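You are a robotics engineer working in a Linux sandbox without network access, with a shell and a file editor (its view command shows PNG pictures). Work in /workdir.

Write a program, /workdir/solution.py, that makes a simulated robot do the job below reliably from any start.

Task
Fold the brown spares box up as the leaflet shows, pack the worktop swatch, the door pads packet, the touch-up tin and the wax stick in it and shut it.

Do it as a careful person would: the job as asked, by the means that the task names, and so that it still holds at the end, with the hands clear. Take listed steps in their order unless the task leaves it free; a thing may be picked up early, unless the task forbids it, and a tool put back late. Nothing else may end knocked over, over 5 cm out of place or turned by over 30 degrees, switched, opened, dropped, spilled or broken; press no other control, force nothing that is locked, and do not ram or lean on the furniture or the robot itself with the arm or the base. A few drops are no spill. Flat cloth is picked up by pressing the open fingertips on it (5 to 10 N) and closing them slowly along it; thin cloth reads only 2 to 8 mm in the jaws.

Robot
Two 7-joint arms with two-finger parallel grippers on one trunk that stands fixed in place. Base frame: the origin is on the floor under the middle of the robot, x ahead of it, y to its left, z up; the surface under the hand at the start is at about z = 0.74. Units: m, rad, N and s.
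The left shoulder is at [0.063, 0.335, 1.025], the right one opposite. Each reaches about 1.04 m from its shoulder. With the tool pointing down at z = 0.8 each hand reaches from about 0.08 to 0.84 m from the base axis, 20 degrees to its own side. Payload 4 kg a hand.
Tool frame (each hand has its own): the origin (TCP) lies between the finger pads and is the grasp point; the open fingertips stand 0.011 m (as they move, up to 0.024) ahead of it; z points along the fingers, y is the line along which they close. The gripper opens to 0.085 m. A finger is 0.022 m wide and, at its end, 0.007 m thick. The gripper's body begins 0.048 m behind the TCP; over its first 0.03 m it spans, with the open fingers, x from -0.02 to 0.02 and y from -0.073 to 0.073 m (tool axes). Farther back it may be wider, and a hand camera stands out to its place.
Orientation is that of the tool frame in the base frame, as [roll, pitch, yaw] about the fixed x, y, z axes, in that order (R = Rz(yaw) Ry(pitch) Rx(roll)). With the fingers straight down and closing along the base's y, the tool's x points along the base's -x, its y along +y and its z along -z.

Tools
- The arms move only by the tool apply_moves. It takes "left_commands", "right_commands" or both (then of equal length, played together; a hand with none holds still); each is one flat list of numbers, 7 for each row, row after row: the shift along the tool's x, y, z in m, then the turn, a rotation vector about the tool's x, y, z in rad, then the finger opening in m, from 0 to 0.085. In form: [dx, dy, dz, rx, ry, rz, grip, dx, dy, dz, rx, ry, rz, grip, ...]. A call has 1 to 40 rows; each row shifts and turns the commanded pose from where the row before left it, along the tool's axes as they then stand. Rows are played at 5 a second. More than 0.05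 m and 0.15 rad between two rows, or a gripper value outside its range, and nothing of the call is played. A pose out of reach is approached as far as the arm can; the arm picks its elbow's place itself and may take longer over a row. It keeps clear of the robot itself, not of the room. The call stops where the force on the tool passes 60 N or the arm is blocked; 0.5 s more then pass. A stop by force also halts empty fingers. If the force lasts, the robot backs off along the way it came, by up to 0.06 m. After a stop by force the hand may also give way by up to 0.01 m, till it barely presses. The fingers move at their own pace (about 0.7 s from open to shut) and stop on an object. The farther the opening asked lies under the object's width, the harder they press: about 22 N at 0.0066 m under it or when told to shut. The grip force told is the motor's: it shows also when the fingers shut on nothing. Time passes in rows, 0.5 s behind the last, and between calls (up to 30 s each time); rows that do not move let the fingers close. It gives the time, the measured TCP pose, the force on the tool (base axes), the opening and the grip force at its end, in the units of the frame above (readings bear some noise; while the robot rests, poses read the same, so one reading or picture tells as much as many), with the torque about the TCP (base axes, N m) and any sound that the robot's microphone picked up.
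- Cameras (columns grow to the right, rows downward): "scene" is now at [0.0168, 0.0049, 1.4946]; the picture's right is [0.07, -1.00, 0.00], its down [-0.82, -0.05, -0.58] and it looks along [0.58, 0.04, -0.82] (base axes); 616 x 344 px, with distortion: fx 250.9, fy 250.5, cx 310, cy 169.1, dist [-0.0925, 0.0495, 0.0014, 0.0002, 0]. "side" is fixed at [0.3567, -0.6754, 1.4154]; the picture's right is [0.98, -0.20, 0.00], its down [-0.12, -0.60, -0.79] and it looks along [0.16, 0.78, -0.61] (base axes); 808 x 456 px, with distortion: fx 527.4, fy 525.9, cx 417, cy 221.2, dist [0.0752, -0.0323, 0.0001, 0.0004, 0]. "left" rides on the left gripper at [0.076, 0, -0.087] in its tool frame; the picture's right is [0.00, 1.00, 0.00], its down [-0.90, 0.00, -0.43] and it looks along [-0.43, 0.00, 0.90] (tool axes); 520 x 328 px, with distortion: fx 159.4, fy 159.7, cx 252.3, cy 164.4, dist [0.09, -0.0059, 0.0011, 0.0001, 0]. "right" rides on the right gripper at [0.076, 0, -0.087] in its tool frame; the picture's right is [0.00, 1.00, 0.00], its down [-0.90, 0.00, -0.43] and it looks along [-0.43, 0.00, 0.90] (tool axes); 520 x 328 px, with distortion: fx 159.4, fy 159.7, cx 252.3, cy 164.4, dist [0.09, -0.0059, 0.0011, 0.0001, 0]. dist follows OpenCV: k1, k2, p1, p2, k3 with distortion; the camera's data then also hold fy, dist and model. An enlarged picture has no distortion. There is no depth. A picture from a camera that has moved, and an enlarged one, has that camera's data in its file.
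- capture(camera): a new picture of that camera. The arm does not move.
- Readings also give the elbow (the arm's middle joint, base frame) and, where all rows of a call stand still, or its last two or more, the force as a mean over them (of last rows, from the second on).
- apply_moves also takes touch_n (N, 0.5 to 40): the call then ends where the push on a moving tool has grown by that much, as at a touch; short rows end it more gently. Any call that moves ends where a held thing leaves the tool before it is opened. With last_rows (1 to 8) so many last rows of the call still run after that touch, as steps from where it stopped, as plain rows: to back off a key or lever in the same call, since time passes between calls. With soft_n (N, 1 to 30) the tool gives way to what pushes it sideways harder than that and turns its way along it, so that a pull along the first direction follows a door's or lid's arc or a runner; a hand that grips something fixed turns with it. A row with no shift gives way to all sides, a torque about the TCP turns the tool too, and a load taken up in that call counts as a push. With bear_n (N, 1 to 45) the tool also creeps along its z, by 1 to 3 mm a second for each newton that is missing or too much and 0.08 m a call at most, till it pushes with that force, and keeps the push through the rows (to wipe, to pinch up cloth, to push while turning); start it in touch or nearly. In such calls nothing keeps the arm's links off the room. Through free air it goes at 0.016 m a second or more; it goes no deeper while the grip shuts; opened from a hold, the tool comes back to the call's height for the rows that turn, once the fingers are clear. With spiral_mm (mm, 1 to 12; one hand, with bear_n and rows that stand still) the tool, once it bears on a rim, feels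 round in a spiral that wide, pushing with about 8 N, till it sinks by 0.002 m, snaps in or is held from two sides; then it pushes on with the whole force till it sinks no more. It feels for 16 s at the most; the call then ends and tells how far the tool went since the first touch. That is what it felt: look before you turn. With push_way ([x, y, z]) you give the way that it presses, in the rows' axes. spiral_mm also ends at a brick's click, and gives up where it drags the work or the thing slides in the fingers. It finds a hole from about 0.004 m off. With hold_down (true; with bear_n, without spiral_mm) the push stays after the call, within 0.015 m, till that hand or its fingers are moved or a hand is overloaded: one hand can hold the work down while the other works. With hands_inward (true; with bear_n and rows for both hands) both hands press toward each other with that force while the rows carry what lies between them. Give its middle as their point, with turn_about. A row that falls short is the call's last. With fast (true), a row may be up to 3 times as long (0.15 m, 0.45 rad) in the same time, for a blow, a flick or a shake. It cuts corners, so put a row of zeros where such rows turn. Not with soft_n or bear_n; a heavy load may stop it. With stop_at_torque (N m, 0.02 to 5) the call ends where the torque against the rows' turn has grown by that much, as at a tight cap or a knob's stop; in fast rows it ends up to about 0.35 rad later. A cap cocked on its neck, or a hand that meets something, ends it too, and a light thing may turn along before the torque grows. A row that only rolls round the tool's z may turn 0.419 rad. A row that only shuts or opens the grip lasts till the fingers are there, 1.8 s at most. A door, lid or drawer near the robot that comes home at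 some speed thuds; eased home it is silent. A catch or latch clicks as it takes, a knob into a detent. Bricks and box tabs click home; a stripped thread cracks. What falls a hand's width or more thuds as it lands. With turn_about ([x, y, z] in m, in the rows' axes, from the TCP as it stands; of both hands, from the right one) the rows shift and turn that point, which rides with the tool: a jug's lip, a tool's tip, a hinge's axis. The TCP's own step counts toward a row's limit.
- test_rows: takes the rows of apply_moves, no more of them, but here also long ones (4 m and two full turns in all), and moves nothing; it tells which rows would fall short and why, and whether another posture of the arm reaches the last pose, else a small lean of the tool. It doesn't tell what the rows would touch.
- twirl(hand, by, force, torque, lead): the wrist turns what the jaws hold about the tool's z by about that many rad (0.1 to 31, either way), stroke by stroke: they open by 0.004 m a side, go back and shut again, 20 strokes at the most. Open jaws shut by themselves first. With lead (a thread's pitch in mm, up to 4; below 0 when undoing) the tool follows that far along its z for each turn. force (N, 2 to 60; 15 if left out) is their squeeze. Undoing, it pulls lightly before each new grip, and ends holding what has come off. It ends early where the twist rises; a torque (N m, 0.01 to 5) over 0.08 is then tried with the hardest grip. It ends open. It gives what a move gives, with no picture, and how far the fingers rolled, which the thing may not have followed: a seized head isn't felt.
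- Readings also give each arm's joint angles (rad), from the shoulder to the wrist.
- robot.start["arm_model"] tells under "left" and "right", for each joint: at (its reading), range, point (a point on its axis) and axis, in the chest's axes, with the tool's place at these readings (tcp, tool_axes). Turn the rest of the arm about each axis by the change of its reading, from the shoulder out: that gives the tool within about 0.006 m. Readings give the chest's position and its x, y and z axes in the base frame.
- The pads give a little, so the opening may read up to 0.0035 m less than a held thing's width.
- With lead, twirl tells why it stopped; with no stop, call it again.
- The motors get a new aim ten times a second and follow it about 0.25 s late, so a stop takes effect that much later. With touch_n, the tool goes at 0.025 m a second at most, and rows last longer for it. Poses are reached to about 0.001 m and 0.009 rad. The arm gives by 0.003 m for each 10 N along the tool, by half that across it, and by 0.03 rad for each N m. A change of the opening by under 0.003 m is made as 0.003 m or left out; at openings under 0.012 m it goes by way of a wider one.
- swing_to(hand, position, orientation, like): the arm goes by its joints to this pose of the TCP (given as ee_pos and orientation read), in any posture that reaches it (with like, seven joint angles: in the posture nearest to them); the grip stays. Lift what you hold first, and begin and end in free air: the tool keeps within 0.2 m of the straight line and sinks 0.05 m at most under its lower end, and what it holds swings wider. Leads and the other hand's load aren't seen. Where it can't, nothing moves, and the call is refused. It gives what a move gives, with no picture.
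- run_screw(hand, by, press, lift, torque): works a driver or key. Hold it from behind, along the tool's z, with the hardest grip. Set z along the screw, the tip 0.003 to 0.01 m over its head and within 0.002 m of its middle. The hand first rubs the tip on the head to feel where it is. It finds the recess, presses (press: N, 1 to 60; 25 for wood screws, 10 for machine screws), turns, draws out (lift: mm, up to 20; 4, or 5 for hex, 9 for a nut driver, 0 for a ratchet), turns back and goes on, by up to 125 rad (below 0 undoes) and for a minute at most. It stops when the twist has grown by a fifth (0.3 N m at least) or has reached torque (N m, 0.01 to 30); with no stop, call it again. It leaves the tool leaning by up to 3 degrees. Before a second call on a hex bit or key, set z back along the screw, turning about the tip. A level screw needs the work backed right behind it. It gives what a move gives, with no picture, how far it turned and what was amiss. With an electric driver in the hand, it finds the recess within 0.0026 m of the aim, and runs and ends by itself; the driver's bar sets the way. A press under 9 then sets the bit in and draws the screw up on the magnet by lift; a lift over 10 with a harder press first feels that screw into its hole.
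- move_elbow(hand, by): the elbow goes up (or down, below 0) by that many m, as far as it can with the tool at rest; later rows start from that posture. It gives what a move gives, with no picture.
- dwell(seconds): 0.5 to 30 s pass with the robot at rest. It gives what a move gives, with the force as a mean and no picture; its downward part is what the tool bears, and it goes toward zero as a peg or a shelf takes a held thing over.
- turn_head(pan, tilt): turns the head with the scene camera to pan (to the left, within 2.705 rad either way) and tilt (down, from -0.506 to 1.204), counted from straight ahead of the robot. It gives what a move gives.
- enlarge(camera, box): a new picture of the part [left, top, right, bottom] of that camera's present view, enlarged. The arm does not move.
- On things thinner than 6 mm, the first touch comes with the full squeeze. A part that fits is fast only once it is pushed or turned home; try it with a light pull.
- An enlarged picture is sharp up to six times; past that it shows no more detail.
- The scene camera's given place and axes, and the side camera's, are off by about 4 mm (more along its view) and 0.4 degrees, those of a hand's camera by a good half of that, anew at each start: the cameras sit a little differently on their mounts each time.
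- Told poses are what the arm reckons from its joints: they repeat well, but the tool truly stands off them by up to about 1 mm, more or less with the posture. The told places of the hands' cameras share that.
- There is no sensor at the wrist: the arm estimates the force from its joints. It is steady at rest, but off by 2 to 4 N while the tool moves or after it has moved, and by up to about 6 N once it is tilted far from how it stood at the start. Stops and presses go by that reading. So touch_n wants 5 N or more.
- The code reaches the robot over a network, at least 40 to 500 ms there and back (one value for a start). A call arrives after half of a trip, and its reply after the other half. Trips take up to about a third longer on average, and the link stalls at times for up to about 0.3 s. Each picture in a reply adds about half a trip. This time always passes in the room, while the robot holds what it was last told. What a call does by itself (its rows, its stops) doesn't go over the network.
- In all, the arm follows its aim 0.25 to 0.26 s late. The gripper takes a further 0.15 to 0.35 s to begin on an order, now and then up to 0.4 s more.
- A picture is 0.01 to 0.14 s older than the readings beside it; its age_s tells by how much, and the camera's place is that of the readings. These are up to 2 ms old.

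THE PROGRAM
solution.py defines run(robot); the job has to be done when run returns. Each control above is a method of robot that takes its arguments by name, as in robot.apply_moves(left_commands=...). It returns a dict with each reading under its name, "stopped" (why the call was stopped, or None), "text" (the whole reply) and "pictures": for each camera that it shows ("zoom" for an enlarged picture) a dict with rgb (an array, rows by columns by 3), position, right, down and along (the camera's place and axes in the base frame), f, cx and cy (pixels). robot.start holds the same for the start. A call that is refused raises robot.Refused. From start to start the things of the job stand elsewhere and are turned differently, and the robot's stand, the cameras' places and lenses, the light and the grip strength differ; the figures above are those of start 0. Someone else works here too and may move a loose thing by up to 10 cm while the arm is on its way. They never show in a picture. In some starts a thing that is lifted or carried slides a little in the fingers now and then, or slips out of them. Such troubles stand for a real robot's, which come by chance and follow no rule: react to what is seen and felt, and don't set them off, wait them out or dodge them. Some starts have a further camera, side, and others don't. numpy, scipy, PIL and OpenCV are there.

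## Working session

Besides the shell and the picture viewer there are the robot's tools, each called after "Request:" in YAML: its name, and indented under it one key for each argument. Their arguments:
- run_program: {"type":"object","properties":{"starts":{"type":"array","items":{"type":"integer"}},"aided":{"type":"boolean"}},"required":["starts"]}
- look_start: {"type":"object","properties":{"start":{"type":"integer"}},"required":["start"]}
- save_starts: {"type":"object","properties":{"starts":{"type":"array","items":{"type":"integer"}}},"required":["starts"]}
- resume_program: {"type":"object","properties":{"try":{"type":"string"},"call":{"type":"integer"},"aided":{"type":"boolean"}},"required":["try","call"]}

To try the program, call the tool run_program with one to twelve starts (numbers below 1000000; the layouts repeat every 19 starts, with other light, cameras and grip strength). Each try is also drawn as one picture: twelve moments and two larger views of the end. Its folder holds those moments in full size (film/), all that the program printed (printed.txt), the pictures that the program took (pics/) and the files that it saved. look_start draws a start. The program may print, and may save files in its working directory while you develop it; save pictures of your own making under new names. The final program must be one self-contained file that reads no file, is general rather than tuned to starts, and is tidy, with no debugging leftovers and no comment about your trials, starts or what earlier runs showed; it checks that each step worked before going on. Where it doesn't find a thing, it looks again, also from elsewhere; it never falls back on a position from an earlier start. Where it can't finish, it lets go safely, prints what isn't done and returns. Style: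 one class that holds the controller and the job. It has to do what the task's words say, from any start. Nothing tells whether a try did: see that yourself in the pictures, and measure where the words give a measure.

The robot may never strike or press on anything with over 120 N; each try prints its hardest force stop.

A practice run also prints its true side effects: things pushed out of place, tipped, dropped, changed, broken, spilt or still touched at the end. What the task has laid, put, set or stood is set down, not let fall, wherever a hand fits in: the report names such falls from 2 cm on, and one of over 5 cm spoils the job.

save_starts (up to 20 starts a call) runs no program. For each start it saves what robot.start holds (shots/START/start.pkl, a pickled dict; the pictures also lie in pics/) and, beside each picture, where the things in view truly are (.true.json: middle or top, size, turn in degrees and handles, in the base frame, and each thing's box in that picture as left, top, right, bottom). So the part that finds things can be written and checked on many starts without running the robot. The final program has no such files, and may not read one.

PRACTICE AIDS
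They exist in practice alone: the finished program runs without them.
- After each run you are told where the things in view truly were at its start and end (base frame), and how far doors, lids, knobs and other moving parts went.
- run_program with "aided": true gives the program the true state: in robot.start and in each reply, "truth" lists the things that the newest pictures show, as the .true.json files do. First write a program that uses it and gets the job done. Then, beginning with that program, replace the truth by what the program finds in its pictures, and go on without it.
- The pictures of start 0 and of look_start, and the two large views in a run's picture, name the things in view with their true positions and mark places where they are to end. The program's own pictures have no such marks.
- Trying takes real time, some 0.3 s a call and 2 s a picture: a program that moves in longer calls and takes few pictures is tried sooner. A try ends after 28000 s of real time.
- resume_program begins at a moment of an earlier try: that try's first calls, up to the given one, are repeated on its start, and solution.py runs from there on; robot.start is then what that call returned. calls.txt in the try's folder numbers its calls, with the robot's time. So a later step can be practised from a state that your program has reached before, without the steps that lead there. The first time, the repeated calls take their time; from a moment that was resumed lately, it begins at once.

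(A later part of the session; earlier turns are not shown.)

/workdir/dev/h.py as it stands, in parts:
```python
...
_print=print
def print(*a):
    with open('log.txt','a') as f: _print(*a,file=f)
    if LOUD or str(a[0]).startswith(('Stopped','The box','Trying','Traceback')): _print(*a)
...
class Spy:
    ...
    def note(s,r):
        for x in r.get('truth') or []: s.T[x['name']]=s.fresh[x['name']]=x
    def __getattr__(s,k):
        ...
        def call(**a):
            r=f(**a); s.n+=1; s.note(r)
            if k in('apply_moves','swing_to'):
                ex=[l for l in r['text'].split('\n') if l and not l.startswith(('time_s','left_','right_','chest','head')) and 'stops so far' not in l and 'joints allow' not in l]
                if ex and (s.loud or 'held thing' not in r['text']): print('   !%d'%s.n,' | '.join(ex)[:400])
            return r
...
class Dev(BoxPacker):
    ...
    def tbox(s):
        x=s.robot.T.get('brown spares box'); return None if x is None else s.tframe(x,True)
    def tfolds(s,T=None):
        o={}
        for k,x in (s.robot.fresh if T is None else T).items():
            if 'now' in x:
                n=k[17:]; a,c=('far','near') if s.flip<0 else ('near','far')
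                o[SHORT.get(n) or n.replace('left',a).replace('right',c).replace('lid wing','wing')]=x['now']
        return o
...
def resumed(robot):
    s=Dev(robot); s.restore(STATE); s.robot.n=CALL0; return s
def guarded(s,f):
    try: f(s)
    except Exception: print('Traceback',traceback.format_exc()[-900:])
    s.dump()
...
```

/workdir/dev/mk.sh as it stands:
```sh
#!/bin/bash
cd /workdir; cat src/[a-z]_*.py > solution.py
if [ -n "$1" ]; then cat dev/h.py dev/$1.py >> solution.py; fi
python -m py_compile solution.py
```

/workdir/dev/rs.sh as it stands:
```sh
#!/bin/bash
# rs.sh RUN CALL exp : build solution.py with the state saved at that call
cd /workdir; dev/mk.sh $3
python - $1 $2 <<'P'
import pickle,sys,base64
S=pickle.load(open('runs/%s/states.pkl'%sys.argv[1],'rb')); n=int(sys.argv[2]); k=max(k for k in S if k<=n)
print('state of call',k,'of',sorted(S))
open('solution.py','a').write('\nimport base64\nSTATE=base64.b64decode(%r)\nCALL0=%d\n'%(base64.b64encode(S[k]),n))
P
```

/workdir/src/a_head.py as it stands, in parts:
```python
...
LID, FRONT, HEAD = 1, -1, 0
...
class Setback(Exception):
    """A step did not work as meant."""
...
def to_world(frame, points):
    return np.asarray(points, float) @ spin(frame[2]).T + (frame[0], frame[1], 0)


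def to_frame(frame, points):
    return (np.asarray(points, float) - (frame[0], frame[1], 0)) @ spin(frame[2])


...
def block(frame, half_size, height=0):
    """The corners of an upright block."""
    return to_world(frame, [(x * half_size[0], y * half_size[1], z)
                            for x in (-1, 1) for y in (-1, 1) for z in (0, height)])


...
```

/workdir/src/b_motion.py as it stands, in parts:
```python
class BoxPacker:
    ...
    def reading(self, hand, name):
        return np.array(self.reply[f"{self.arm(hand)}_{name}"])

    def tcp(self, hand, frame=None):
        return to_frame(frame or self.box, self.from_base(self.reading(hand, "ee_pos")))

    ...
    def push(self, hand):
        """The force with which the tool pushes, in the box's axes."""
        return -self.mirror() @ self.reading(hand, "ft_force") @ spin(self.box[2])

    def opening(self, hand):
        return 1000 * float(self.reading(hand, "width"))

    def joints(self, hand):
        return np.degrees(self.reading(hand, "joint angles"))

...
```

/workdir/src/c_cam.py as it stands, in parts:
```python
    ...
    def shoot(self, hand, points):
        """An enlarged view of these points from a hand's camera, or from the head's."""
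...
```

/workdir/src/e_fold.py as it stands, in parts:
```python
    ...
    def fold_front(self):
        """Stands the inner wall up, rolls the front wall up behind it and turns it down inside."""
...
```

Request:
run_program:
  starts: [1905,1906,1911,1913,1914]
  aided: true

```text
start 1905: the program ran to its end; ended at 968 s after 475 calls; force stops 1, the hardest at 60 N; side effects: none; picture: runs/072_start1905/film.png
truly, at the start (base frame, m): brown spares box middle [0.558, 0.143, 0.741], turned 179.0 degrees; worktop swatch middle [0.623, 0.393, 0.75], turned -23.0 degrees; brown spares box inside top [0.558, 0.141, 0.743], turned 179.0 degrees; door pads packet middle [0.562, -0.321, 0.75], turned -94.0 degrees; touch-up tin middle [0.514, 0.419, 0.753], turned 58.0 degrees; wax stick middle [0.583, 0.515, 0.749], turned -176.0 degrees; brown spares box right back ear middle [0.436, 0.034, 0.741], turned to 0.0 degrees (shut 90.0, open 0.0); brown spares box right lid wing middle [0.444, -0.081, 0.741], turned to 0.0 degrees (shut 90.0, open 0.0); brown spares box inner wall middle [0.562, 0.318, 0.741], turned to -0.0 degrees (shut 90.0, open 0.0); brown spares box right side middle [0.439, 0.146, 0.741], turned to 0.0 degrees (shut 90.0, open 0.0); brown spares box lid middle [0.552, -0.08, 0.741], turned to 0.0 degrees (shut 90.0, open 0.0); brown spares box back wall middle [0.555, 0.029, 0.741], turned to -0.0 degrees (shut 90.0, open 0.0); brown spares box wall top middle [0.562, 0.288, 0.741], turned to -0.0 degrees (shut 90.0, open 0.0); brown spares box lid flap middle [0.549, -0.185, 0.741], turned to 0.0 degrees (shut 90.0, open 0.0); brown spares box front wall middle [0.561, 0.257, 0.741], turned to -0.0 degrees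 (shut 90.0, open 0.0); brown spares box right front ear middle [0.442, 0.259, 0.741], turned to -0.0 degrees (shut 90.0, open 0.0)
truly, at the end (base frame, m): brown spares box middle [0.466, 0.064, 0.741], turned -180.0 degrees; worktop swatch middle [0.438, 0.095, 0.753], turned 91.0 degrees; brown spares box inside top [0.466, 0.062, 0.743], turned -180.0 degrees; door pads packet middle [0.494, 0.03, 0.753], turned -90.0 degrees; touch-up tin middle [0.434, 0.027, 0.756], turned 86.0 degrees; wax stick middle [0.505, 0.093, 0.752], turned -180.0 degrees; brown spares box wall top middle [0.466, 0.148, 0.797], turned to 85.4 degrees (shut 90.0, open 0.0); brown spares box front wall middle [0.466, 0.151, 0.769], turned to 89.5 degrees (shut 90.0, open 0.0); brown spares box right front ear middle [0.404, 0.147, 0.769], turned to 89.6 degrees (shut 90.0, open 0.0); brown spares box inner wall middle [0.466, 0.144, 0.77], turned to 93.9 degrees (shut 90.0, open 0.0); brown spares box lid flap middle [0.466, 0.14, 0.767], turned to 87.9 degrees (shut 90.0, open 0.0); brown spares box left front ear middle [0.529, 0.148, 0.769], turned to 89.6 degrees (shut 90.0, open 0.0); brown spares box lid middle [0.466, 0.059, 0.793], turned to 92.3 degrees (shut 90.0, open 0.0); brown spares box right lid wing middle [0.382, 0.061, 0.772], turned to 96.4 degrees (shut 90.0, open 0.0); brown spares box right side middle [0.375, 0.064, 0.769], turned to 89.5 degrees (shut 90.0, open 0.0); brown spares box left lid wing middle [0.55, 0.062, 0.772], turned to 98.3 degrees (shut 90.0, open 0.0)
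truly, parts that move: brown spares box right back ear turns from 90 (shut) to 0 (open) degrees: 0 at the start, -36.1 to 158.7 on the way, 89.6 at the end; brown spares box right lid wing turns from 90 (shut) to 0 (open) degrees: 0 at the start, 0 to 167.3 on the way, 96.4 at the end; brown spares box inner wall turns from 90 (shut) to 0 (open) degrees: -0 at the start, -0 to 123.6 on the way, 93.9 at the end; brown spares box right side turns from 90 (shut) to 0 (open) degrees: 0 at the start, -0.1 to 148.9 on the way, 89.5 at the end; brown spares box lid turns from 90 (shut) to 0 (open) degrees: 0 at the start, -0.4 to 92.3 on the way, 92.3 at the end; brown spares box back wall turns from 90 (shut) to 0 (open) degrees: -0 at the start, -0.1 to 90.5 on the way, 90 at the end; brown spares box wall top turns from 90 (shut) to 0 (open) degrees: -0 at the start, -0 to 86.8 on the way, 85.4 at the end; brown spares box lid flap turns from 90 (shut) to 0 (open) degrees: 0 at the start, 0 to 107 on the way, 87.9 at the end
Trying to lock the front wall: the move was stopped: stopped in row 3 (right hand): the force on the tool passed its limit at 60 N (the readings are from after the stop); the commanded pose is now the measured one.
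The box is folded, packed and shut.

start 1906: the program ran to its end; ended at 928 s after 470 calls; force stops 0; side effects: none; picture: runs/072_start1906/film.png
truly, at the start (base frame, m): brown spares box middle [0.538, 0.122, 0.741], turned 177.0 degrees; worktop swatch middle [0.539, 0.422, 0.75], turned 93.0 degrees; brown spares box inside top [0.537, 0.12, 0.743], turned 177.0 degrees; door pads packet middle [0.436, -0.293, 0.75], turned 134.0 degrees; touch-up tin middle [0.791, 0.324, 0.753], turned -152.0 degrees; wax stick middle [0.404, 0.339, 0.749], turned 158.0 degrees; brown spares box right back ear middle [0.412, 0.017, 0.741], turned to 0.0 degrees (shut 90.0, open 0.0); brown spares box right front ear middle [0.425, 0.242, 0.741], turned to -0.0 degrees (shut 90.0, open 0.0); brown spares box right lid wing middle [0.416, -0.098, 0.741], turned to 0.0 degrees (shut 90.0, open 0.0); brown spares box inner wall middle [0.548, 0.297, 0.741], turned to -0.0 degrees (shut 90.0, open 0.0); brown spares box wall top middle [0.546, 0.267, 0.741], turned to -0.0 degrees (shut 90.0, open 0.0); brown spares box front wall middle [0.544, 0.236, 0.741], turned to -0.0 degrees (shut 90.0, open 0.0); brown spares box right side middle [0.419, 0.129, 0.741], turned to 0.0 degrees (shut 90.0, open 0.0); brown spares box back wall middle [0.531, 0.008, 0.741], turned to -0.0 degrees (shut 90.0, open 0.0); brown spares box lid middle [0.524, -0.101, 0.741], turned to 0.0 degrees (shut 90.0, open 0.0); brown spares box left front ear middle [0.663, 0.227, 0.741], turned to -0.0 degrees (shut 90.0, open 0.0)
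truly, at the end (base frame, m): brown spares box middle [0.464, 0.068, 0.741], turned -179.0 degrees; worktop swatch middle [0.436, 0.096, 0.753], turned 91.0 degrees; brown spares box inside top [0.464, 0.066, 0.743], turned -179.0 degrees; door pads packet middle [0.492, 0.032, 0.753], turned 91.0 degrees; touch-up tin middle [0.43, 0.031, 0.756], turned -122.0 degrees; wax stick middle [0.503, 0.098, 0.752], turned -179.0 degrees; brown spares box wall top middle [0.463, 0.151, 0.797], turned to 87.4 degrees (shut 90.0, open 0.0); brown spares box front wall middle [0.463, 0.154, 0.769], turned to 89.5 degrees (shut 90.0, open 0.0); brown spares box right front ear middle [0.401, 0.15, 0.769], turned to 89.6 degrees (shut 90.0, open 0.0); brown spares box inner wall middle [0.463, 0.147, 0.77], turned to 91.9 degrees (shut 90.0, open 0.0); brown spares box lid flap middle [0.463, 0.144, 0.767], turned to 87.8 degrees (shut 90.0, open 0.0); brown spares box left front ear middle [0.525, 0.152, 0.769], turned to 89.6 degrees (shut 90.0, open 0.0); brown spares box lid middle [0.464, 0.063, 0.793], turned to 92.3 degrees (shut 90.0, open 0.0); brown spares box right lid wing middle [0.379, 0.064, 0.772], turned to 95.8 degrees (shut 90.0, open 0.0); brown spares box right side middle [0.372, 0.066, 0.769], turned to 89.5 degrees (shut 90.0, open 0.0); brown spares box left lid wing middle [0.548, 0.066, 0.772], turned to 97.4 degrees (shut 90.0, open 0.0)
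truly, parts that move: brown spares box right back ear turns from 90 (shut) to 0 (open) degrees: 0 at the start, -39.2 to 161.1 on the way, 89.6 at the end; brown spares box right front ear turns from 90 (shut) to 0 (open) degrees: -0 at the start, -39.3 to 159.3 on the way, 89.6 at the end; brown spares box right lid wing turns from 90 (shut) to 0 (open) degrees: 0 at the start, 0 to 167 on the way, 95.8 at the end; brown spares box inner wall turns from 90 (shut) to 0 (open) degrees: -0 at the start, -0 to 119.8 on the way, 91.9 at the end; brown spares box wall top turns from 90 (shut) to 0 (open) degrees: -0 at the start, -0 to 88.6 on the way, 87.4 at the end; brown spares box front wall turns from 90 (shut) to 0 (open) degrees: -0 at the start, -0 to 90.8 on the way, 89.5 at the end; brown spares box right side turns from 90 (shut) to 0 (open) degrees: 0 at the start, -0.1 to 149.6 on the way, 89.5 at the end; brown spares box back wall turns from 90 (shut) to 0 (open) degrees: -0 at the start, -0.1 to 90.5 on the way, 90 at the end
The box is folded, packed and shut.

start 1911: the program ran to its end; ended at 856 s after 487 calls; force stops 0; side effects: none; picture: runs/072_start1911/film.png
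truly, at the start (base frame, m): brown spares box middle [0.521, 0.159, 0.741], turned -172.0 degrees; worktop swatch middle [0.582, 0.429, 0.75], turned -84.0 degrees; brown spares box inside top [0.521, 0.157, 0.743], turned -172.0 degrees; door pads packet middle [0.65, -0.327, 0.75], turned -84.0 degrees; touch-up tin middle [0.745, 0.543, 0.753], turned -67.0 degrees; wax stick middle [0.762, 0.412, 0.749], turned -21.0 degrees; brown spares box right lid wing middle [0.446, -0.081, 0.741], turned to 0.0 degrees (shut 90.0, open 0.0); brown spares box right back ear middle [0.419, 0.03, 0.741], turned to 0.0 degrees (shut 90.0, open 0.0); brown spares box lid middle [0.553, -0.062, 0.741], turned to 0.0 degrees (shut 90.0, open 0.0); brown spares box back wall middle [0.537, 0.045, 0.741], turned to -0.0 degrees (shut 90.0, open 0.0); brown spares box lid flap middle [0.567, -0.166, 0.741], turned to 0.0 degrees (shut 90.0, open 0.0); brown spares box inner wall middle [0.496, 0.332, 0.741], turned to -0.0 degrees (shut 90.0, open 0.0); brown spares box wall top middle [0.5, 0.302, 0.741], turned to -0.0 degrees (shut 90.0, open 0.0); brown spares box left lid wing middle [0.66, -0.051, 0.741], turned to 0.0 degrees (shut 90.0, open 0.0); brown spares box right side middle [0.403, 0.142, 0.741], turned to -0.0 degrees (shut 90.0, open 0.0); brown spares box left back ear middle [0.655, 0.064, 0.741], turned to 0.0 degrees (shut 90.0, open 0.0)
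truly, at the end (base frame, m): brown spares box middle [0.514, 0.062, 0.741], turned -180.0 degrees; worktop swatch middle [0.484, 0.092, 0.753], turned -90.0 degrees; brown spares box inside top [0.514, 0.06, 0.743], turned -180.0 degrees; door pads packet middle [0.541, 0.027, 0.753], turned -90.0 degrees; touch-up tin middle [0.48, 0.025, 0.756], turned -64.0 degrees; wax stick middle [0.554, 0.092, 0.752], turned 0.0 degrees; brown spares box wall top middle [0.514, 0.145, 0.797], turned to 86.3 degrees (shut 90.0, open 0.0); brown spares box front wall middle [0.514, 0.149, 0.769], turned to 89.5 degrees (shut 90.0, open 0.0); brown spares box right front ear middle [0.451, 0.145, 0.769], turned to 89.6 degrees (shut 90.0, open 0.0); brown spares box inner wall middle [0.514, 0.142, 0.77], turned to 92.9 degrees (shut 90.0, open 0.0); brown spares box lid flap middle [0.514, 0.138, 0.767], turned to 87.9 degrees (shut 90.0, open 0.0); brown spares box left front ear middle [0.576, 0.145, 0.769], turned to 89.6 degrees (shut 90.0, open 0.0); brown spares box lid middle [0.514, 0.057, 0.793], turned to 92.3 degrees (shut 90.0, open 0.0); brown spares box right lid wing middle [0.429, 0.059, 0.772], turned to 94.9 degrees (shut 90.0, open 0.0); brown spares box right side middle [0.422, 0.062, 0.769], turned to 89.5 degrees (shut 90.0, open 0.0); brown spares box left lid wing middle [0.598, 0.06, 0.772], turned to 98.4 degrees (shut 90.0, open 0.0)
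truly, parts that move: brown spares box right lid wing turns from 90 (shut) to 0 (open) degrees: 0 at the start, 0 to 165.9 on the way, 94.9 at the end; brown spares box right back ear turns from 90 (shut) to 0 (open) degrees: 0 at the start, -39.5 to 160 on the way, 89.6 at the end; brown spares box lid turns from 90 (shut) to 0 (open) degrees: 0 at the start, 0 to 92.3 on the way, 92.3 at the end; brown spares box back wall turns from 90 (shut) to 0 (open) degrees: -0 at the start, -0.2 to 90.5 on the way, 90 at the end; brown spares box lid flap turns from 90 (shut) to 0 (open) degrees: 0 at the start, 0 to 101.3 on the way, 87.9 at the end; brown spares box inner wall turns from 90 (shut) to 0 (open) degrees: -0 at the start, -0 to 122.3 on the way, 92.9 at the end; brown spares box wall top turns from 90 (shut) to 0 (open) degrees: -0 at the start, -0 to 88.8 on the way, 86.3 at the end; brown spares box left lid wing turns from 90 (shut) to 0 (open) degrees: 0 at the start, 0 to 172 on the way, 98.4 at the end
The box is folded, packed and shut.

start 1913: the program ran to its end; ended at 839 s after 481 calls; force stops 0; side effects: none; picture: runs/072_start1913/film.png
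truly, at the start (base frame, m): brown spares box middle [0.497, -0.052, 0.741], turned 154.0 degrees; worktop swatch middle [0.505, 0.372, 0.75], turned -102.0 degrees; brown spares box inside top [0.496, -0.054, 0.743], turned 154.0 degrees; door pads packet middle [0.583, -0.382, 0.75], turned 8.0 degrees; touch-up tin middle [0.395, 0.245, 0.753], turned -90.0 degrees; wax stick middle [0.703, 0.188, 0.749], turned -135.0 degrees; brown spares box back wall middle [0.447, -0.155, 0.741], turned to -0.0 degrees (shut 90.0, open 0.0); brown spares box right back ear middle [0.341, -0.102, 0.741], turned to 0.0 degrees (shut 90.0, open 0.0); brown spares box right side middle [0.39, 0.0, 0.741], turned to -0.0 degrees (shut 90.0, open 0.0); brown spares box left back ear middle [0.555, -0.206, 0.741], turned to 0.0 degrees (shut 90.0, open 0.0); brown spares box inner wall middle [0.574, 0.106, 0.741], turned to -0.0 degrees (shut 90.0, open 0.0); brown spares box lid middle [0.4, -0.253, 0.741], turned to -0.0 degrees (shut 90.0, open 0.0); brown spares box left side middle [0.604, -0.104, 0.741], turned to -0.0 degrees (shut 90.0, open 0.0); brown spares box right lid wing middle [0.301, -0.209, 0.741], turned to 0.0 degrees (shut 90.0, open 0.0); brown spares box front wall middle [0.547, 0.05, 0.741], turned to -0.0 degrees (shut 90.0, open 0.0); brown spares box right front ear middle [0.439, 0.101, 0.741], turned to -0.0 degrees (shut 90.0, open 0.0)
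truly, at the end (base frame, m): brown spares box middle [0.463, 0.062, 0.741], turned -180.0 degrees; worktop swatch middle [0.436, 0.093, 0.753], turned -90.0 degrees; brown spares box inside top [0.463, 0.061, 0.743], turned -180.0 degrees; door pads packet middle [0.493, 0.027, 0.753], turned -90.0 degrees; touch-up tin middle [0.429, 0.025, 0.756], turned -64.0 degrees; wax stick middle [0.501, 0.094, 0.752], turned -180.0 degrees; brown spares box wall top middle [0.463, 0.146, 0.797], turned to 81.4 degrees (shut 90.0, open 0.0); brown spares box front wall middle [0.463, 0.149, 0.769], turned to 89.5 degrees (shut 90.0, open 0.0); brown spares box inner wall middle [0.463, 0.142, 0.77], turned to 97.8 degrees (shut 90.0, open 0.0); brown spares box right front ear middle [0.4, 0.145, 0.769], turned to 89.6 degrees (shut 90.0, open 0.0); brown spares box lid flap middle [0.463, 0.138, 0.767], turned to 87.9 degrees (shut 90.0, open 0.0); brown spares box left front ear middle [0.525, 0.146, 0.769], turned to 89.6 degrees (shut 90.0, open 0.0); brown spares box lid middle [0.463, 0.057, 0.793], turned to 92.3 degrees (shut 90.0, open 0.0); brown spares box right lid wing middle [0.378, 0.059, 0.772], turned to 94.9 degrees (shut 90.0, open 0.0); brown spares box right side middle [0.371, 0.062, 0.769], turned to 89.5 degrees (shut 90.0, open 0.0); brown spares box left lid wing middle [0.548, 0.061, 0.772], turned to 97.0 degrees (shut 90.0, open 0.0)
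truly, parts that move: brown spares box back wall turns from 90 (shut) to 0 (open) degrees: -0 at the start, -0.1 to 90.5 on the way, 90 at the end; brown spares box right back ear turns from 90 (shut) to 0 (open) degrees: 0 at the start, -43.1 to 162.5 on the way, 89.6 at the end; brown spares box right side turns from 90 (shut) to 0 (open) degrees: -0 at the start, -0 to 150.6 on the way, 89.5 at the end; brown spares box left back ear turns from 90 (shut) to 0 (open) degrees: 0 at the start, -49.6 to 158.2 on the way, 89.6 at the end; brown spares box inner wall turns from 90 (shut) to 0 (open) degrees: -0 at the start, -0 to 121.7 on the way, 97.8 at the end; brown spares box lid turns from 90 (shut) to 0 (open) degrees: -0 at the start, -0 to 92.3 on the way, 92.3 at the end; brown spares box left side turns from 90 (shut) to 0 (open) degrees: -0 at the start, -0 to 152.4 on the way, 88.7 at the end; brown spares box right lid wing turns from 90 (shut) to 0 (open) degrees: 0 at the start, 0 to 166.1 on the way, 94.9 at the end
The box is folded, packed and shut.

start 1914: the program ran to its end; ended at 945 s after 508 calls; force stops 0; side effects: none; picture: runs/072_start1914/film.png
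truly, at the start (base frame, m): brown spares box middle [0.471, 0.035, 0.741], turned -176.0 degrees; worktop swatch middle [0.468, 0.37, 0.75], turned -162.0 degrees; brown spares box inside top [0.471, 0.033, 0.743], turned -176.0 degrees; door pads packet middle [0.54, -0.441, 0.75], turned -119.0 degrees; touch-up tin middle [0.597, 0.271, 0.753], turned -119.0 degrees; wax stick middle [0.755, 0.199, 0.749], turned 65.0 degrees; brown spares box lid middle [0.485, -0.188, 0.741], turned to 0.0 degrees (shut 90.0, open 0.0); brown spares box back wall middle [0.478, -0.079, 0.741], turned to -0.0 degrees (shut 90.0, open 0.0); brown spares box left lid wing middle [0.594, -0.185, 0.741], turned to 0.0 degrees (shut 90.0, open 0.0); brown spares box left back ear middle [0.597, -0.07, 0.741], turned to 0.0 degrees (shut 90.0, open 0.0); brown spares box lid flap middle [0.492, -0.292, 0.741], turned to 0.0 degrees (shut 90.0, open 0.0); brown spares box right lid wing middle [0.377, -0.198, 0.741], turned to 0.0 degrees (shut 90.0, open 0.0); brown spares box right back ear middle [0.359, -0.085, 0.741], turned to 0.0 degrees (shut 90.0, open 0.0); brown spares box inner wall middle [0.46, 0.21, 0.741], turned to -0.0 degrees (shut 90.0, open 0.0); brown spares box wall top middle [0.462, 0.18, 0.741], turned to -0.0 degrees (shut 90.0, open 0.0); brown spares box left side middle [0.59, 0.042, 0.741], turned to 0.0 degrees (shut 90.0, open 0.0)
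truly, at the end (base frame, m): brown spares box middle [0.466, 0.062, 0.741], turned -179.0 degrees; worktop swatch middle [0.438, 0.091, 0.753], turned -89.0 degrees; brown spares box inside top [0.466, 0.061, 0.743], turned -179.0 degrees; door pads packet middle [0.496, 0.028, 0.753], turned 91.0 degrees; touch-up tin middle [0.432, 0.024, 0.756], turned -92.0 degrees; wax stick middle [0.505, 0.094, 0.752], turned 1.0 degrees; brown spares box wall top middle [0.465, 0.146, 0.797], turned to 82.7 degrees (shut 90.0, open 0.0); brown spares box front wall middle [0.465, 0.149, 0.769], turned to 89.5 degrees (shut 90.0, open 0.0); brown spares box inner wall middle [0.465, 0.142, 0.77], turned to 96.4 degrees (shut 90.0, open 0.0); brown spares box right front ear middle [0.402, 0.145, 0.769], turned to 89.6 degrees (shut 90.0, open 0.0); brown spares box lid flap middle [0.465, 0.139, 0.767], turned to 87.9 degrees (shut 90.0, open 0.0); brown spares box left front ear middle [0.527, 0.147, 0.769], turned to 89.6 degrees (shut 90.0, open 0.0); brown spares box lid middle [0.466, 0.057, 0.793], turned to 92.3 degrees (shut 90.0, open 0.0); brown spares box right lid wing middle [0.381, 0.059, 0.772], turned to 95.9 degrees (shut 90.0, open 0.0); brown spares box right side middle [0.374, 0.061, 0.769], turned to 89.5 degrees (shut 90.0, open 0.0); brown spares box left lid wing middle [0.55, 0.061, 0.772], turned to 97.1 degrees (shut 90.0, open 0.0)
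truly, parts that move: brown spares box lid turns from 90 (shut) to 0 (open) degrees: 0 at the start, 0 to 92.3 on the way, 92.3 at the end; brown spares box back wall turns from 90 (shut) to 0 (open) degrees: -0 at the start, -0.1 to 90.5 on the way, 90 at the end; brown spares box left lid wing turns from 90 (shut) to 0 (open) degrees: 0 at the start, 0 to 169.4 on the way, 97.1 at the end; brown spares box left back ear turns from 90 (shut) to 0 (open) degrees: 0 at the start, -40.5 to 160.2 on the way, 89.6 at the end; brown spares box lid flap turns from 90 (shut) to 0 (open) degrees: 0 at the start, 0 to 101.8 on the way, 87.9 at the end; brown spares box right lid wing turns from 90 (shut) to 0 (open) degrees: 0 at the start, 0 to 167 on the way, 95.9 at the end; brown spares box right back ear turns from 90 (shut) to 0 (open) degrees: 0 at the start, -43.4 to 158.5 on the way, 89.6 at the end; brown spares box inner wall turns from 90 (shut) to 0 (open) degrees: -0 at the start, -0 to 122.1 on the way, 96.4 at the end
Trying to pack the worktop swatch: the move was stopped: stopped in row 2 (left hand): the held thing left the tool; the commanded pose is now the measured one.
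Trying to pack the wax stick: the grasp missed the wax stick.
The box is folded, packed and shut.
```

```bash
cd /workdir; cp -r src dev/src_072; sed -n '/lock the front/,/far wing/p' runs/072_start1905/log.txt | cut -c1-230; sed -n '/== pack the worktop/,/== shut/p' runs/072_start1914/log.txt | grep -v ' q ' | cut -c1-200; for r in runs/072*; do grep -e 'lock the' -e click -e 'front=' $r/log.txt | tr '\n' ' ' | cut -c1-250; echo; done; sed -n 166,196p runs/072_start1905/calls.txt | tr '\n' ';'
```

```text
#167 t334 == lock the front wall
   !188 stopped in row 3 (right hand): the force on the tool passed its limit at 60 N (the readings are from after the stop); the commanded pose is now the measured one
Trying to lock the front wall: the move was stopped: stopped in row 3 (right hand): the force on the tool passed its limit at 60 N (the readings are from after the stop); the commanded pose is now the measured one.
#197 t404 box [459.7 -52.6  -0.1] err [-2.3 -0.6 -0.1] front=51/51 top=21/15 inner=57/63
#197 t404     q [-6, 16, -24, 104, 7, 61, -21] [-4, 15, -18, 104, 5, 62, -15]
#202 t411 items door [559.8 402.2  94. ][-0.2  0.2] touc [ 512.4 -418.4  122. ][-1.6  0.6] work [ 621.2 -392.4   22. ][-1.8  0.6] wax  [ 581.6 -514.6  175. ][-1.4  0.4]
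#208 t421 box [459.8 -52.6  -0.2] err [-2.2 -0.6 -0.2] 
#208 t421     q [-8, 16, -23, 104, 7, 62, -18] [-2, 16, -19, 103, 5, 62, -17]
   !221 heard: click, click
#230 t474 box [467.9 -56.4   3. ] err [-1.1 -0.4 -0. ] front=90/90 top=97/86 inner=89/94
#230 t474     q [-7, 15, -22, 104, 6, 62, -17] [58, 16, 54, 113, -15, 54, 2]
#230 t474 == fold the far wing
#373 t730 == pack the worktop swatch
#378 t737 items work [ 469. -369.  161.][1. 1.] wax  [ 755.6 -198.8  116. ][0.6 0.2]
      match workt left foot 0 0.90 [ 469. -369.  161.]
Trying to pack the worktop swatch: the move was stopped: stopped in row 2 (left hand): the held thing left the tool; the commanded pose is now the measured one.
#395 t760 box [466.6 -61.7  -0.5] err [ 1.6 -0.7  0.5] 
#400 t766 items work [ 470.4 -367.6  159. ][0.4 0.4] wax  [ 756.4 -198.8  116. ][1.4 0.2]
      match workt left foot 0 0.89 [ 470.4 -367.6  159. ]
      match workt left foot 42 0.74 [439.7 -88.2  88. ]
      match workt left foot 3.0 0.87 [438.8 -88.7  88. ]
#417 t793   packed at [-27.6 -27.3] 88
#423 t799 box [466.5 -61.8  -0.5] err [ 1.5 -0.8  0.5] 
#423 t799 == pack the wax stick
#428 t805 items wax  [ 755.6 -198.8  116. ][0.6 0.2]
      match wax s left foot 0 0.87 [ 755.6 -197.2  114. ]
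      match wax s left foot 0 0.86 [ 711.6 -355.8  114. ]
Trying to pack the wax stick: the grasp missed the wax stick.
#457 t846 box [466.6 -61.8  -0.5] err [ 1.6 -0.8  0.5] 
#462 t852 items wax  [ 635.4 -334.6  118. ][ 0.4 -0.6]
      match wax s left foot 0 0.86 [ 635.4 -333.8  116. ]
      match wax s left foot 42 0.67 [507.4 -91.1   0. ]
      match wax s left foot 3.0 0.86 [505.  -91.8   0. ]
#479 t879   packed at [ 38.6 -29.7] 0
#485 t884 box [466.5 -61.8  -0.5] err [ 1.5 -0.8  0.5] 
#485 t884 == shut the lid
#167 t334 == lock the front wall Trying to lock the front wall: the move was stopped: stopped in row 3 (right hand): the force on the tool passed its limit at 60 N (the readings are from after the stop); the commanded pose is now the measured one. #1

#185 t352 == lock the front wall    !211 heard: click, click #220 t439 box [473.5 -75.1   4.4] err [-0.5 -1.1  0.4] front=90/90 top=76/88 inner=92/92 

#177 t297 == lock the front wall    !204 heard: click, click #213 t376 box [523.5 -65.6   5.6] err [-1.5 -0.6 -0.4] front=90/90 top=92/88 inner=96/91 

#195 t318 == lock the front wall    !225 heard: click, click #234 t406 box [486.3 -64.7   7.3] err [ 0.3 -0.7  0.3] front=90/90 top=76/84 inner=92/95 

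#166 t305 == lock the front wall    !198 heard: click, click #207 t404 box [482.  -63.    5.4] err [ 1.  -1.   0.4] front=90/90 top=97/83 inner=90/96 

166 334.9 s enlarge;167 335.4 s enlarge;168 340.7 s apply_moves;169 341.7 s apply_moves;170 343.9 s apply_moves;171 345.1 s apply_moves;172 349.0 s apply_moves;173 350.0 s apply_moves;174 353.2 s apply_moves;175 354.6 s apply_moves;176 355.6 s apply_moves;177 357.4 s apply_moves;178 360.0 s apply_moves;179 363.8 s apply_moves;180 364.8 s apply_moves;181 366.2 s apply_moves;182 367.9 s apply_moves;183 371.9 s apply_moves;184 380.0 s apply_moves;185 383.2 s apply_moves;186 387.5 s apply_moves;187 391.5 s apply_moves;188 393.0 s apply_moves;189 395.5 s apply_moves;190 396.5 s apply_moves;191 398.4 s apply_moves;192 399.4 s apply_moves;193 400.5 s apply_moves;194 404.2 s apply_moves;195 404.6 s enlarge;196 405.1 s enlarge;
```

```bash
cd /workdir && python - <<'E'
p='dev/h.py'; s=open(p).read()
s=s.replace("            r=f(**a); s.n+=1; s.note(r)\n","""            r=f(**a); s.n+=1; s.note(r)
            if 'left_ft_force' in r:
                with open('forces.txt','a') as o: _print(s.n,k[:5],'%.0f'%r['time_s'],*[np.array(r[h+'_ft_force']).round().astype(int) for h in('left','right')],*[np.degrees(r[h+'_joint angles']).round().astype(int) for h in('left','right')],file=o)
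""")
open(p,'w').write(s)
E
cat > dev/x10.py <<'E'
def job(s):
    b=s.bear_down; g=s.go; B=np.array(s.box)
    def j(t):
        s.robot.fresh={}; s.shoot(HEAD,block(s.box,(200,330),70)); f=s.tfolds()
        print(s.robot.n-1,t,'L',s.tcp(LID),s.push(LID).round(),'F',s.tcp(FRONT),s.push(FRONT).round(),'w%.0f'%s.opening(FRONT),s.joints(FRONT)[3:].round(),[round(f.get(k,0)) for k in('front','top','inner')],s.tbox()-B)
    def bd(h,f,gr,rows=8): b(h,f,gr,rows); j('bear %d %d'%(f,gr))
    def go(*a,**k): r=g(*a,**k); j('go'); return r
    s.bear_down=bd; s.go=go
    s.fold_front()
def run(robot): guarded(resumed(robot),job)
E
dev/rs.sh 072_start1913 195 x10
```

```text
state of call 195 of [60, 70, 80, 98, 122, 147, 159, 171, 183, 195, 234, 245, 255, 279, 303, 327, 344, 374, 402, 430, 458, 481]
```

Request:
resume_program:
  try: "runs/072_start1913"
  call: 195
  aided: true

```text
start 1913: the program ran to its end; ended at 394 s after 58 calls; force stops 0; side effects: spares box is still touched; picture: runs/073_start1913/film.png
truly, at the start (base frame, m): brown spares box middle [0.497, -0.052, 0.741], turned 154.0 degrees; worktop swatch middle [0.505, 0.372, 0.75], turned -102.0 degrees; brown spares box inside top [0.496, -0.054, 0.743], turned 154.0 degrees; door pads packet middle [0.583, -0.382, 0.75], turned 8.0 degrees; touch-up tin middle [0.395, 0.245, 0.753], turned -90.0 degrees; wax stick middle [0.703, 0.188, 0.749], turned -135.0 degrees; brown spares box back wall middle [0.447, -0.155, 0.741], turned to -0.0 degrees (shut 90.0, open 0.0); brown spares box right back ear middle [0.341, -0.102, 0.741], turned to 0.0 degrees (shut 90.0, open 0.0); brown spares box right side middle [0.39, 0.0, 0.741], turned to -0.0 degrees (shut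 90.0, open 0.0); brown spares box left back ear middle [0.555, -0.206, 0.741], turned to 0.0 degrees (shut 90.0, open 0.0); brown spares box inner wall middle [0.574, 0.106, 0.741], turned to -0.0 degrees (shut 90.0, open 0.0); brown spares box lid middle [0.4, -0.253, 0.741], turned to -0.0 degrees (shut 90.0, open 0.0); brown spares box left side middle [0.604, -0.104, 0.741], turned to -0.0 degrees (shut 90.0, open 0.0); brown spares box right lid wing middle [0.301, -0.209, 0.741], turned to 0.0 degrees (shut 90.0, open 0.0); brown spares box front wall middle [0.547, 0.05, 0.741], turned to -0.0 degrees (shut 90.0, open 0.0); brown spares box right front ear middle [0.439, 0.101, 0.741], turned to -0.0 degrees (shut 90.0, open 0.0)
truly, at the end (base frame, m): brown spares box middle [0.485, 0.064, 0.741], turned 173.0 degrees; worktop swatch middle [0.505, 0.372, 0.75], turned -102.0 degrees; brown spares box inside top [0.485, 0.062, 0.743], turned 173.0 degrees; door pads packet middle [0.583, -0.382, 0.75], turned 8.0 degrees; touch-up tin middle [0.41, 0.41, 0.753], turned -90.0 degrees; wax stick middle [0.711, 0.351, 0.749], turned -135.0 degrees; brown spares box wall top middle [0.495, 0.147, 0.797], turned to 85.6 degrees (shut 90.0, open 0.0); brown spares box inner wall middle [0.495, 0.143, 0.77], turned to 93.6 degrees (shut 90.0, open 0.0); brown spares box front wall middle [0.496, 0.15, 0.769], turned to 89.5 degrees (shut 90.0, open 0.0); brown spares box right back ear middle [0.412, -0.015, 0.769], turned to 82.1 degrees (shut 90.0, open 0.0); brown spares box back wall middle [0.472, -0.05, 0.741], turned to 0.0 degrees (shut 90.0, open 0.0); brown spares box left front ear middle [0.557, 0.139, 0.769], turned to 89.6 degrees (shut 90.0,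 open 0.0); brown spares box left back ear middle [0.537, -0.031, 0.769], turned to 79.9 degrees (shut 90.0, open 0.0); brown spares box right front ear middle [0.433, 0.154, 0.769], turned to 89.6 degrees (shut 90.0, open 0.0); brown spares box right side middle [0.394, 0.075, 0.769], turned to 89.1 degrees (shut 90.0, open 0.0); brown spares box left side middle [0.577, 0.053, 0.769], turned to 89.1 degrees (shut 90.0, open 0.0)
truly, parts that move: brown spares box back wall turns from 90 (shut) to 0 (open) degrees: -0 at the start, -0.1 to -0 on the way, 0 at the end; brown spares box right back ear turns from 90 (shut) to 0 (open) degrees: 0 at the start, -43.1 to 162.5 on the way, 82.1 at the end; brown spares box right side turns from 90 (shut) to 0 (open) degrees: -0 at the start, -0 to 150.6 on the way, 89.1 at the end; brown spares box left back ear turns from 90 (shut) to 0 (open) degrees: 0 at the start, -49.6 to 158.2 on the way, 79.9 at the end; brown spares box inner wall turns from 90 (shut) to 0 (open) degrees: -0 at the start, -0 to 121.9 on the way, 93.6 at the end; brown spares box lid turns from 90 (shut) to 0 (open) degrees: -0 at the start, -0 to -0 on the way, -0 at the end; brown spares box left side turns from 90 (shut) to 0 (open) degrees: -0 at the start, -0 to 152.4 on the way, 89.1 at the end; brown spares box right lid wing turns from 90 (shut) to 0 (open) degrees: 0 at the start, 0 to 0 on the way, 0 at the end
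```

```bash
cd /workdir && sed -e 's/\.[0-9]* / /g' -e 's/\.[0-9]*\]/]/g' -e 's/  */ /g' -e 's/\[ /[/g' runs/073_start1913/log.txt | cut -c1-170
```

```text
196 go L [-0 45 35] [-2 1 0] F [-30 -191 234] [-0 1 1] w85 [101 16 64 -28] [0, 0, 0] [-0 1 0]
198 go L [1 45 33] [-2 2 0] F [-30 -191 234] [-0 1 1] w85 [101 16 64 -28] [0, 0, 0] [-0 1 0]
200 go L [0 46 28] [1 -9 -28] F [-30 -191 235] [-0 1 1] w85 [101 16 64 -28] [0, 0, 0] [-0 0 0]
202 go L [0 46 28] [2 -9 -38] F [-31 -191 235] [0 1 1] w85 [101 16 64 -28] [0, 0, 0] [-0 0 0]
204 go L [0 45 28] [1 -8 -37] F [-0 -225 32] [-0 1 -0] w0 [112 15 30 -109] [0, 0, 0] [-0 0 0]
206 go L [0 45 28] [2 -8 -38] F [0 -226 32] [-1 -1 -1] w0 [112 15 30 -109] [0, 0, 0] [-0 0 0]
208 go L [0 45 28] [1 -7 -38] F [0 -212 23] [-2 6 -4] w0 [112 15 29 -111] [0, 0, 0] [-0 -0 0]
210 go L [0 45 28] [1 -8 -38] F [0 -212 23] [-0 14 -5] w0 [112 15 29 -112] [0, 0, 0] [-0 -0 0]
212 go L [0 45 28] [1 -8 -38] F [0 -211 24] [-2 27 -5] w0 [112 15 30 -113] [0, 0, 0] [-0 0 0]
214 go L [0 46 28] [1 -9 -37] F [0 -202 55] [-0 23 -11] w0 [111 13 34 -113] [0, 13, 21] [-0 0 -0]
216 go L [0 45 28] [1 -9 -38] F [-0 -224 34] [-1 0 -0] w0 [112 15 30 -109] [1, 1, 7] [0 0 -0]
218 go L [0 45 28] [1 -9 -38] F [-0 -223 29] [-1 -1 -0] w0 [112 15 30 -109] [1, 1, 7] [0 0 -0]
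220 go L [0 45 28] [1 -9 -38] F [0 -211 24] [-0 4 -0] w0 [112 15 29 -111] [0, 1, 7] [0 0 -0]
222 go L [0 45 28] [1 -8 -37] F [0 -211 24] [-0 13 -2] w0 [112 15 29 -112] [0, 1, 7] [0 0 -0]
224 go L [0 45 28] [1 -8 -37] F [-0 -166 71] [0 4 -2] w0 [109 12 37 -114] [5, 15, 63] [0 0 -0]
226 go L [0 45 28] [0 -7 -36] F [0 -49 90] [0 2 -2] w0 [100 11 45 -127] [91, 14, 73] [0 -0 -0]
228 go L [0 44 28] [0 -8 -37] F [0 -49 90] [0 1 -4] w0 [99 32 50 -55] [85, 12, 80] [0 -0 -0]
230 go L [1 44 28] [0 -7 -37] F [0 -71 85] [1 -1 -2] w61 [98 34 54 -57] [88, 12, 81] [0 -0 -0]
232 go L [1 44 28] [-1 -6 -36] F [1 -69 52] [9 -2 -44] w41 [103 33 41 -53] [89, 22, 110] [0 -1 -0]
234 go L [8 41 28] [-10 0 -30] F [32 -81 42] [14 1 -15] w26 [138 27 -41 -85] [90, 47, 115] [17 -4 6]
236 go L [8 41 28] [-9 0 -30] F [36 -85 39] [5 2 -10] w16 [138 27 -41 -84] [90, 54, 122] [17 -4 6]
238 bear 44 13 L [8 41 28] [-10 1 -29] F [36 -86 33] [9 1 -42] w16 [136 28 -40 -84] [90, 61, 118] [16 -4 6]
240 bear 27 13 L [8 41 28] [-9 0 -29] F [36 -86 33] [7 0 -26] w16 [136 28 -39 -84] [90, 63, 117] [16 -4 6]
242 bear 27 0 L [8 41 28] [-9 -0 -31] F [36 -85 33] [4 6 -29] w11 [138 29 -45 -82] [90, 64, 116] [16 -4 6]
244 bear 45 0 L [8 41 28] [-9 0 -30] F [36 -85 33] [7 7 -46] w11 [138 29 -45 -82] [90, 68, 112] [16 -4 6]
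 !246 heard: click, click
246 bear 44 13 L [8 41 28] [-9 0 -29] F [36 -86 30] [14 4 -42] w14 [137 29 -42 -82] [90, 84, 96] [16 -4 6]
248 bear 40 14 L [8 41 28] [-9 0 -30] F [36 -86 30] [11 4 -40] w14 [137 29 -42 -82] [90, 86, 95] [16 -4 6]
250 go L [8 41 28] [-9 -0 -30] F [37 -86 34] [8 11 -31] w14 [138 25 -44 -82] [90, 86, 95] [16 -4 6]
252 go L [8 41 28] [-9 -0 -30] F [40 -79 87] [-1 0 -1] w60 [138 24 -33 -83] [90, 86, 94] [16 -4 6]
```

```bash
cd /workdir && cat > dev/x10.py <<'E'
def job(s):
    g=s.go; B=np.array(s.box); pics=[]
    def j(t):
        s.robot.fresh={}; v=s.shoot(HEAD,block((*to_world(s.box,(0,-60,0))[:2],0),(100,70),130)); f=s.tfolds(); pics.append(cv2.resize(np.clip(v.rgb*90,0,255).astype(np.uint8)[...,::-1],None,fx=.9,fy=.9))
        print(t,'L',s.push(LID).round(),'F',s.tcp(FRONT),'e',s.tcp(FRONT)-to_frame(s.box,s.aim[FRONT].tcp),s.push(FRONT).round(),'w%.0f/%.0f'%(s.opening(FRONT),s.aim[FRONT].grip),'g%.0f'%s.reading(FRONT,'grip_force'),[round(f.get(k,0)) for k in('front','top','inner')],s.tbox()-B)
    def go(ways,*a,**k):
        if len(ways.get(FRONT,()))==11 and ways[FRONT][-1].grip==24:
            for i,w in enumerate(ways[FRONT]): g({FRONT:[w]},*a,**k); j(i)
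            cv2.imwrite('sheet.png',np.vstack([np.hstack([p[:,p.shape[1]//2-160:p.shape[1]//2+160] for p in r]) for r in (pics[3:7],pics[7:11])]))
            raise Setback('end')
        return g(ways,*a,**k)
    s.go=go
    s.fold_front()
def run(robot): guarded(resumed(robot),job)
E
cat > dev/l.sh <<'E'
#!/bin/bash
sed -e 's/\.[0-9]* / /g' -e 's/\.[0-9]*\]/]/g' -e 's/  */ /g' -e 's/\[ /[/g' runs/$1*/log.txt | grep -v -e ' q ' -e '^ File' -e '^ ~' | sed -n "${2:-1},${3:-70}p" | cut -c1-${4:-170}
E
chmod +x dev/l.sh; dev/rs.sh 072_start1913 195 x10
```

```text
state of call 195 of [60, 70, 80, 98, 122, 147, 159, 171, 183, 195, 234, 245, 255, 279, 303, 327, 344, 374, 402, 430, 458, 481]
```

Request:
resume_program:
  try: "runs/072_start1913"
  call: 195
  aided: true

```text
start 1913: the program ran to its end; ended at 381 s after 41 calls; force stops 0; side effects: spares box is still touched; spares box front is still touched; spares box inner is still touched; picture: runs/074_start1913/film.png
truly, at the start (base frame, m): brown spares box middle [0.497, -0.052, 0.741], turned 154.0 degrees; worktop swatch middle [0.505, 0.372, 0.75], turned -102.0 degrees; brown spares box inside top [0.496, -0.054, 0.743], turned 154.0 degrees; door pads packet middle [0.583, -0.382, 0.75], turned 8.0 degrees; touch-up tin middle [0.395, 0.245, 0.753], turned -90.0 degrees; wax stick middle [0.703, 0.188, 0.749], turned -135.0 degrees; brown spares box back wall middle [0.447, -0.155, 0.741], turned to -0.0 degrees (shut 90.0, open 0.0); brown spares box right back ear middle [0.341, -0.102, 0.741], turned to 0.0 degrees (shut 90.0, open 0.0); brown spares box right side middle [0.39, 0.0, 0.741], turned to -0.0 degrees (shut 90.0, open 0.0); brown spares box left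 back ear middle [0.555, -0.206, 0.741], turned to 0.0 degrees (shut 90.0, open 0.0); brown spares box inner wall middle [0.574, 0.106, 0.741], turned to -0.0 degrees (shut 90.0, open 0.0); brown spares box lid middle [0.4, -0.253, 0.741], turned to -0.0 degrees (shut 90.0, open 0.0); brown spares box left side middle [0.604, -0.104, 0.741], turned to -0.0 degrees (shut 90.0, open 0.0); brown spares box right lid wing middle [0.301, -0.209, 0.741], turned to 0.0 degrees (shut 90.0, open 0.0); brown spares box front wall middle [0.547, 0.05, 0.741], turned to -0.0 degrees (shut 90.0, open 0.0); brown spares box right front ear middle [0.439, 0.101, 0.741], turned to -0.0 degrees (shut 90.0, open 0.0)
truly, at the end (base frame, m): brown spares box middle [0.469, 0.062, 0.741], turned 180.0 degrees; worktop swatch middle [0.505, 0.372, 0.75], turned -102.0 degrees; brown spares box inside top [0.469, 0.06, 0.743], turned 180.0 degrees; door pads packet middle [0.583, -0.382, 0.75], turned 8.0 degrees; touch-up tin middle [0.41, 0.41, 0.753], turned -90.0 degrees; wax stick middle [0.711, 0.351, 0.749], turned -135.0 degrees; brown spares box inner wall middle [0.469, 0.134, 0.777], turned to 123.8 degrees (shut 90.0, open 0.0); brown spares box front wall middle [0.469, 0.148, 0.769], turned to 90.4 degrees (shut 90.0, open 0.0); brown spares box wall top middle [0.469, 0.146, 0.799], turned to 35.2 degrees (shut 90.0, open 0.0); brown spares box left front ear middle [0.533, 0.145, 0.771], turned to 89.9 degrees (shut 90.0, open 0.0); brown spares box right front ear middle [0.405, 0.145, 0.771], turned to 89.9 degrees (shut 90.0, open 0.0); brown spares box back wall middle [0.468, -0.053, 0.741], turned to 0.0 degrees (shut 90.0, open 0.0); brown spares box right back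 ear middle [0.404, -0.025, 0.771], turned to 82.2 degrees (shut 90.0, open 0.0); brown spares box left back ear middle [0.532, -0.027, 0.771], turned to 80.0 degrees (shut 90.0, open 0.0); brown spares box right side middle [0.376, 0.062, 0.769], turned to 86.8 degrees (shut 90.0, open 0.0); brown spares box left side middle [0.562, 0.061, 0.769], turned to 86.8 degrees (shut 90.0, open 0.0)
truly, parts that move: brown spares box back wall turns from 90 (shut) to 0 (open) degrees: -0 at the start, -0.1 to -0 on the way, 0 at the end; brown spares box right back ear turns from 90 (shut) to 0 (open) degrees: 0 at the start, 0 to 82.2 on the way, 82.2 at the end; brown spares box right side turns from 90 (shut) to 0 (open) degrees: -0 at the start, -0 to 86.8 on the way, 86.8 at the end; brown spares box left back ear turns from 90 (shut) to 0 (open) degrees: 0 at the start, 0 to 80 on the way, 80 at the end; brown spares box inner wall turns from 90 (shut) to 0 (open) degrees: -0 at the start, -0 to 123.8 on the way, 123.8 at the end; brown spares box lid turns from 90 (shut) to 0 (open) degrees: -0 at the start, -0 to -0 on the way, -0 at the end; brown spares box left side turns from 90 (shut) to 0 (open) degrees: -0 at the start, -0 to 86.8 on the way, 86.8 at the end; brown spares box right lid wing turns from 90 (shut) to 0 (open) degrees: 0 at the start, 0 to 0 on the way, 0 at the end
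Traceback Traceback (most recent call last):
  File "solution.py", line 1300, in guarded
    try: f(s)
         ~^^^
  File "solution.py", line 1346, in job
    s.fold_front()
    ~~~~~~~~~~~~^^
  File "solution.py", line 1023, in fold_front
    self.go({FRONT: turning_in}, 5)
    ~~~~~~~^^^^^^^^^^^^^^^^^^^^^^^^
  File "solution.py", line 1343, in go
    raise Setback('end')
<run_path>.Setback: end
```

```bash
cd /workdir && dev/l.sh 074 1 11
```

```text
0 L [-0 -5 -38] F [0 -72 76] e [0 -0 1] [-1 2 -4] w60/59 g0 [91, 15, 80] [-0 -0 -0]
1 L [-1 -5 -37] F [1 -71 67] e [1 0 0] [1 0 -2] w57/56 g1 [90, 15, 86] [-0 -0 -0]
2 L [-1 -5 -38] F [0 -71 59] e [0 -0 1] [1 1 -4] w54/53 g0 [91, 15, 93] [0 -1 -0]
3 L [-1 -5 -38] F [0 -70 53] e [0 -0 2] [-1 -0 -6] w51/50 g1 [91, 15, 99] [0 -1 -0]
4 L [-1 -5 -36] F [1 -71 51] e [1 -0 3] [1 1 -8] w48/47 g8 [90, 16, 106] [0 -1 -0]
5 L [2 -4 -40] F [0 -70 46] e [0 1 1] [2 -2 -4] w48/43 g19 [90, 12, 114] [0 -1 -0]
6 L [2 -4 -39] F [0 -71 45] e [0 1 2] [2 -1 -5] w45/40 g22 [90, 13, 117] [0 -1 -0]
7 L [2 -4 -40] F [0 -72 42] e [0 1 2] [3 -3 -4] w42/36 g19 [90, 17, 119] [0 -2 -0]
8 L [2 -4 -39] F [0 -73 39] e [0 0 1] [1 -1 -3] w37/32 g20 [90, 23, 120] [0 -2 -0]
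9 L [2 -4 -39] F [0 -75 36] e [0 -0 1] [1 0 -3] w30/27 g15 [90, 31, 123] [0 -2 -0]
10 L [1 -4 -39] F [0 -77 33] e [0 -0 2] [3 3 -6] w26/24 g6 [90, 35, 124] [0 -2 -0]
```

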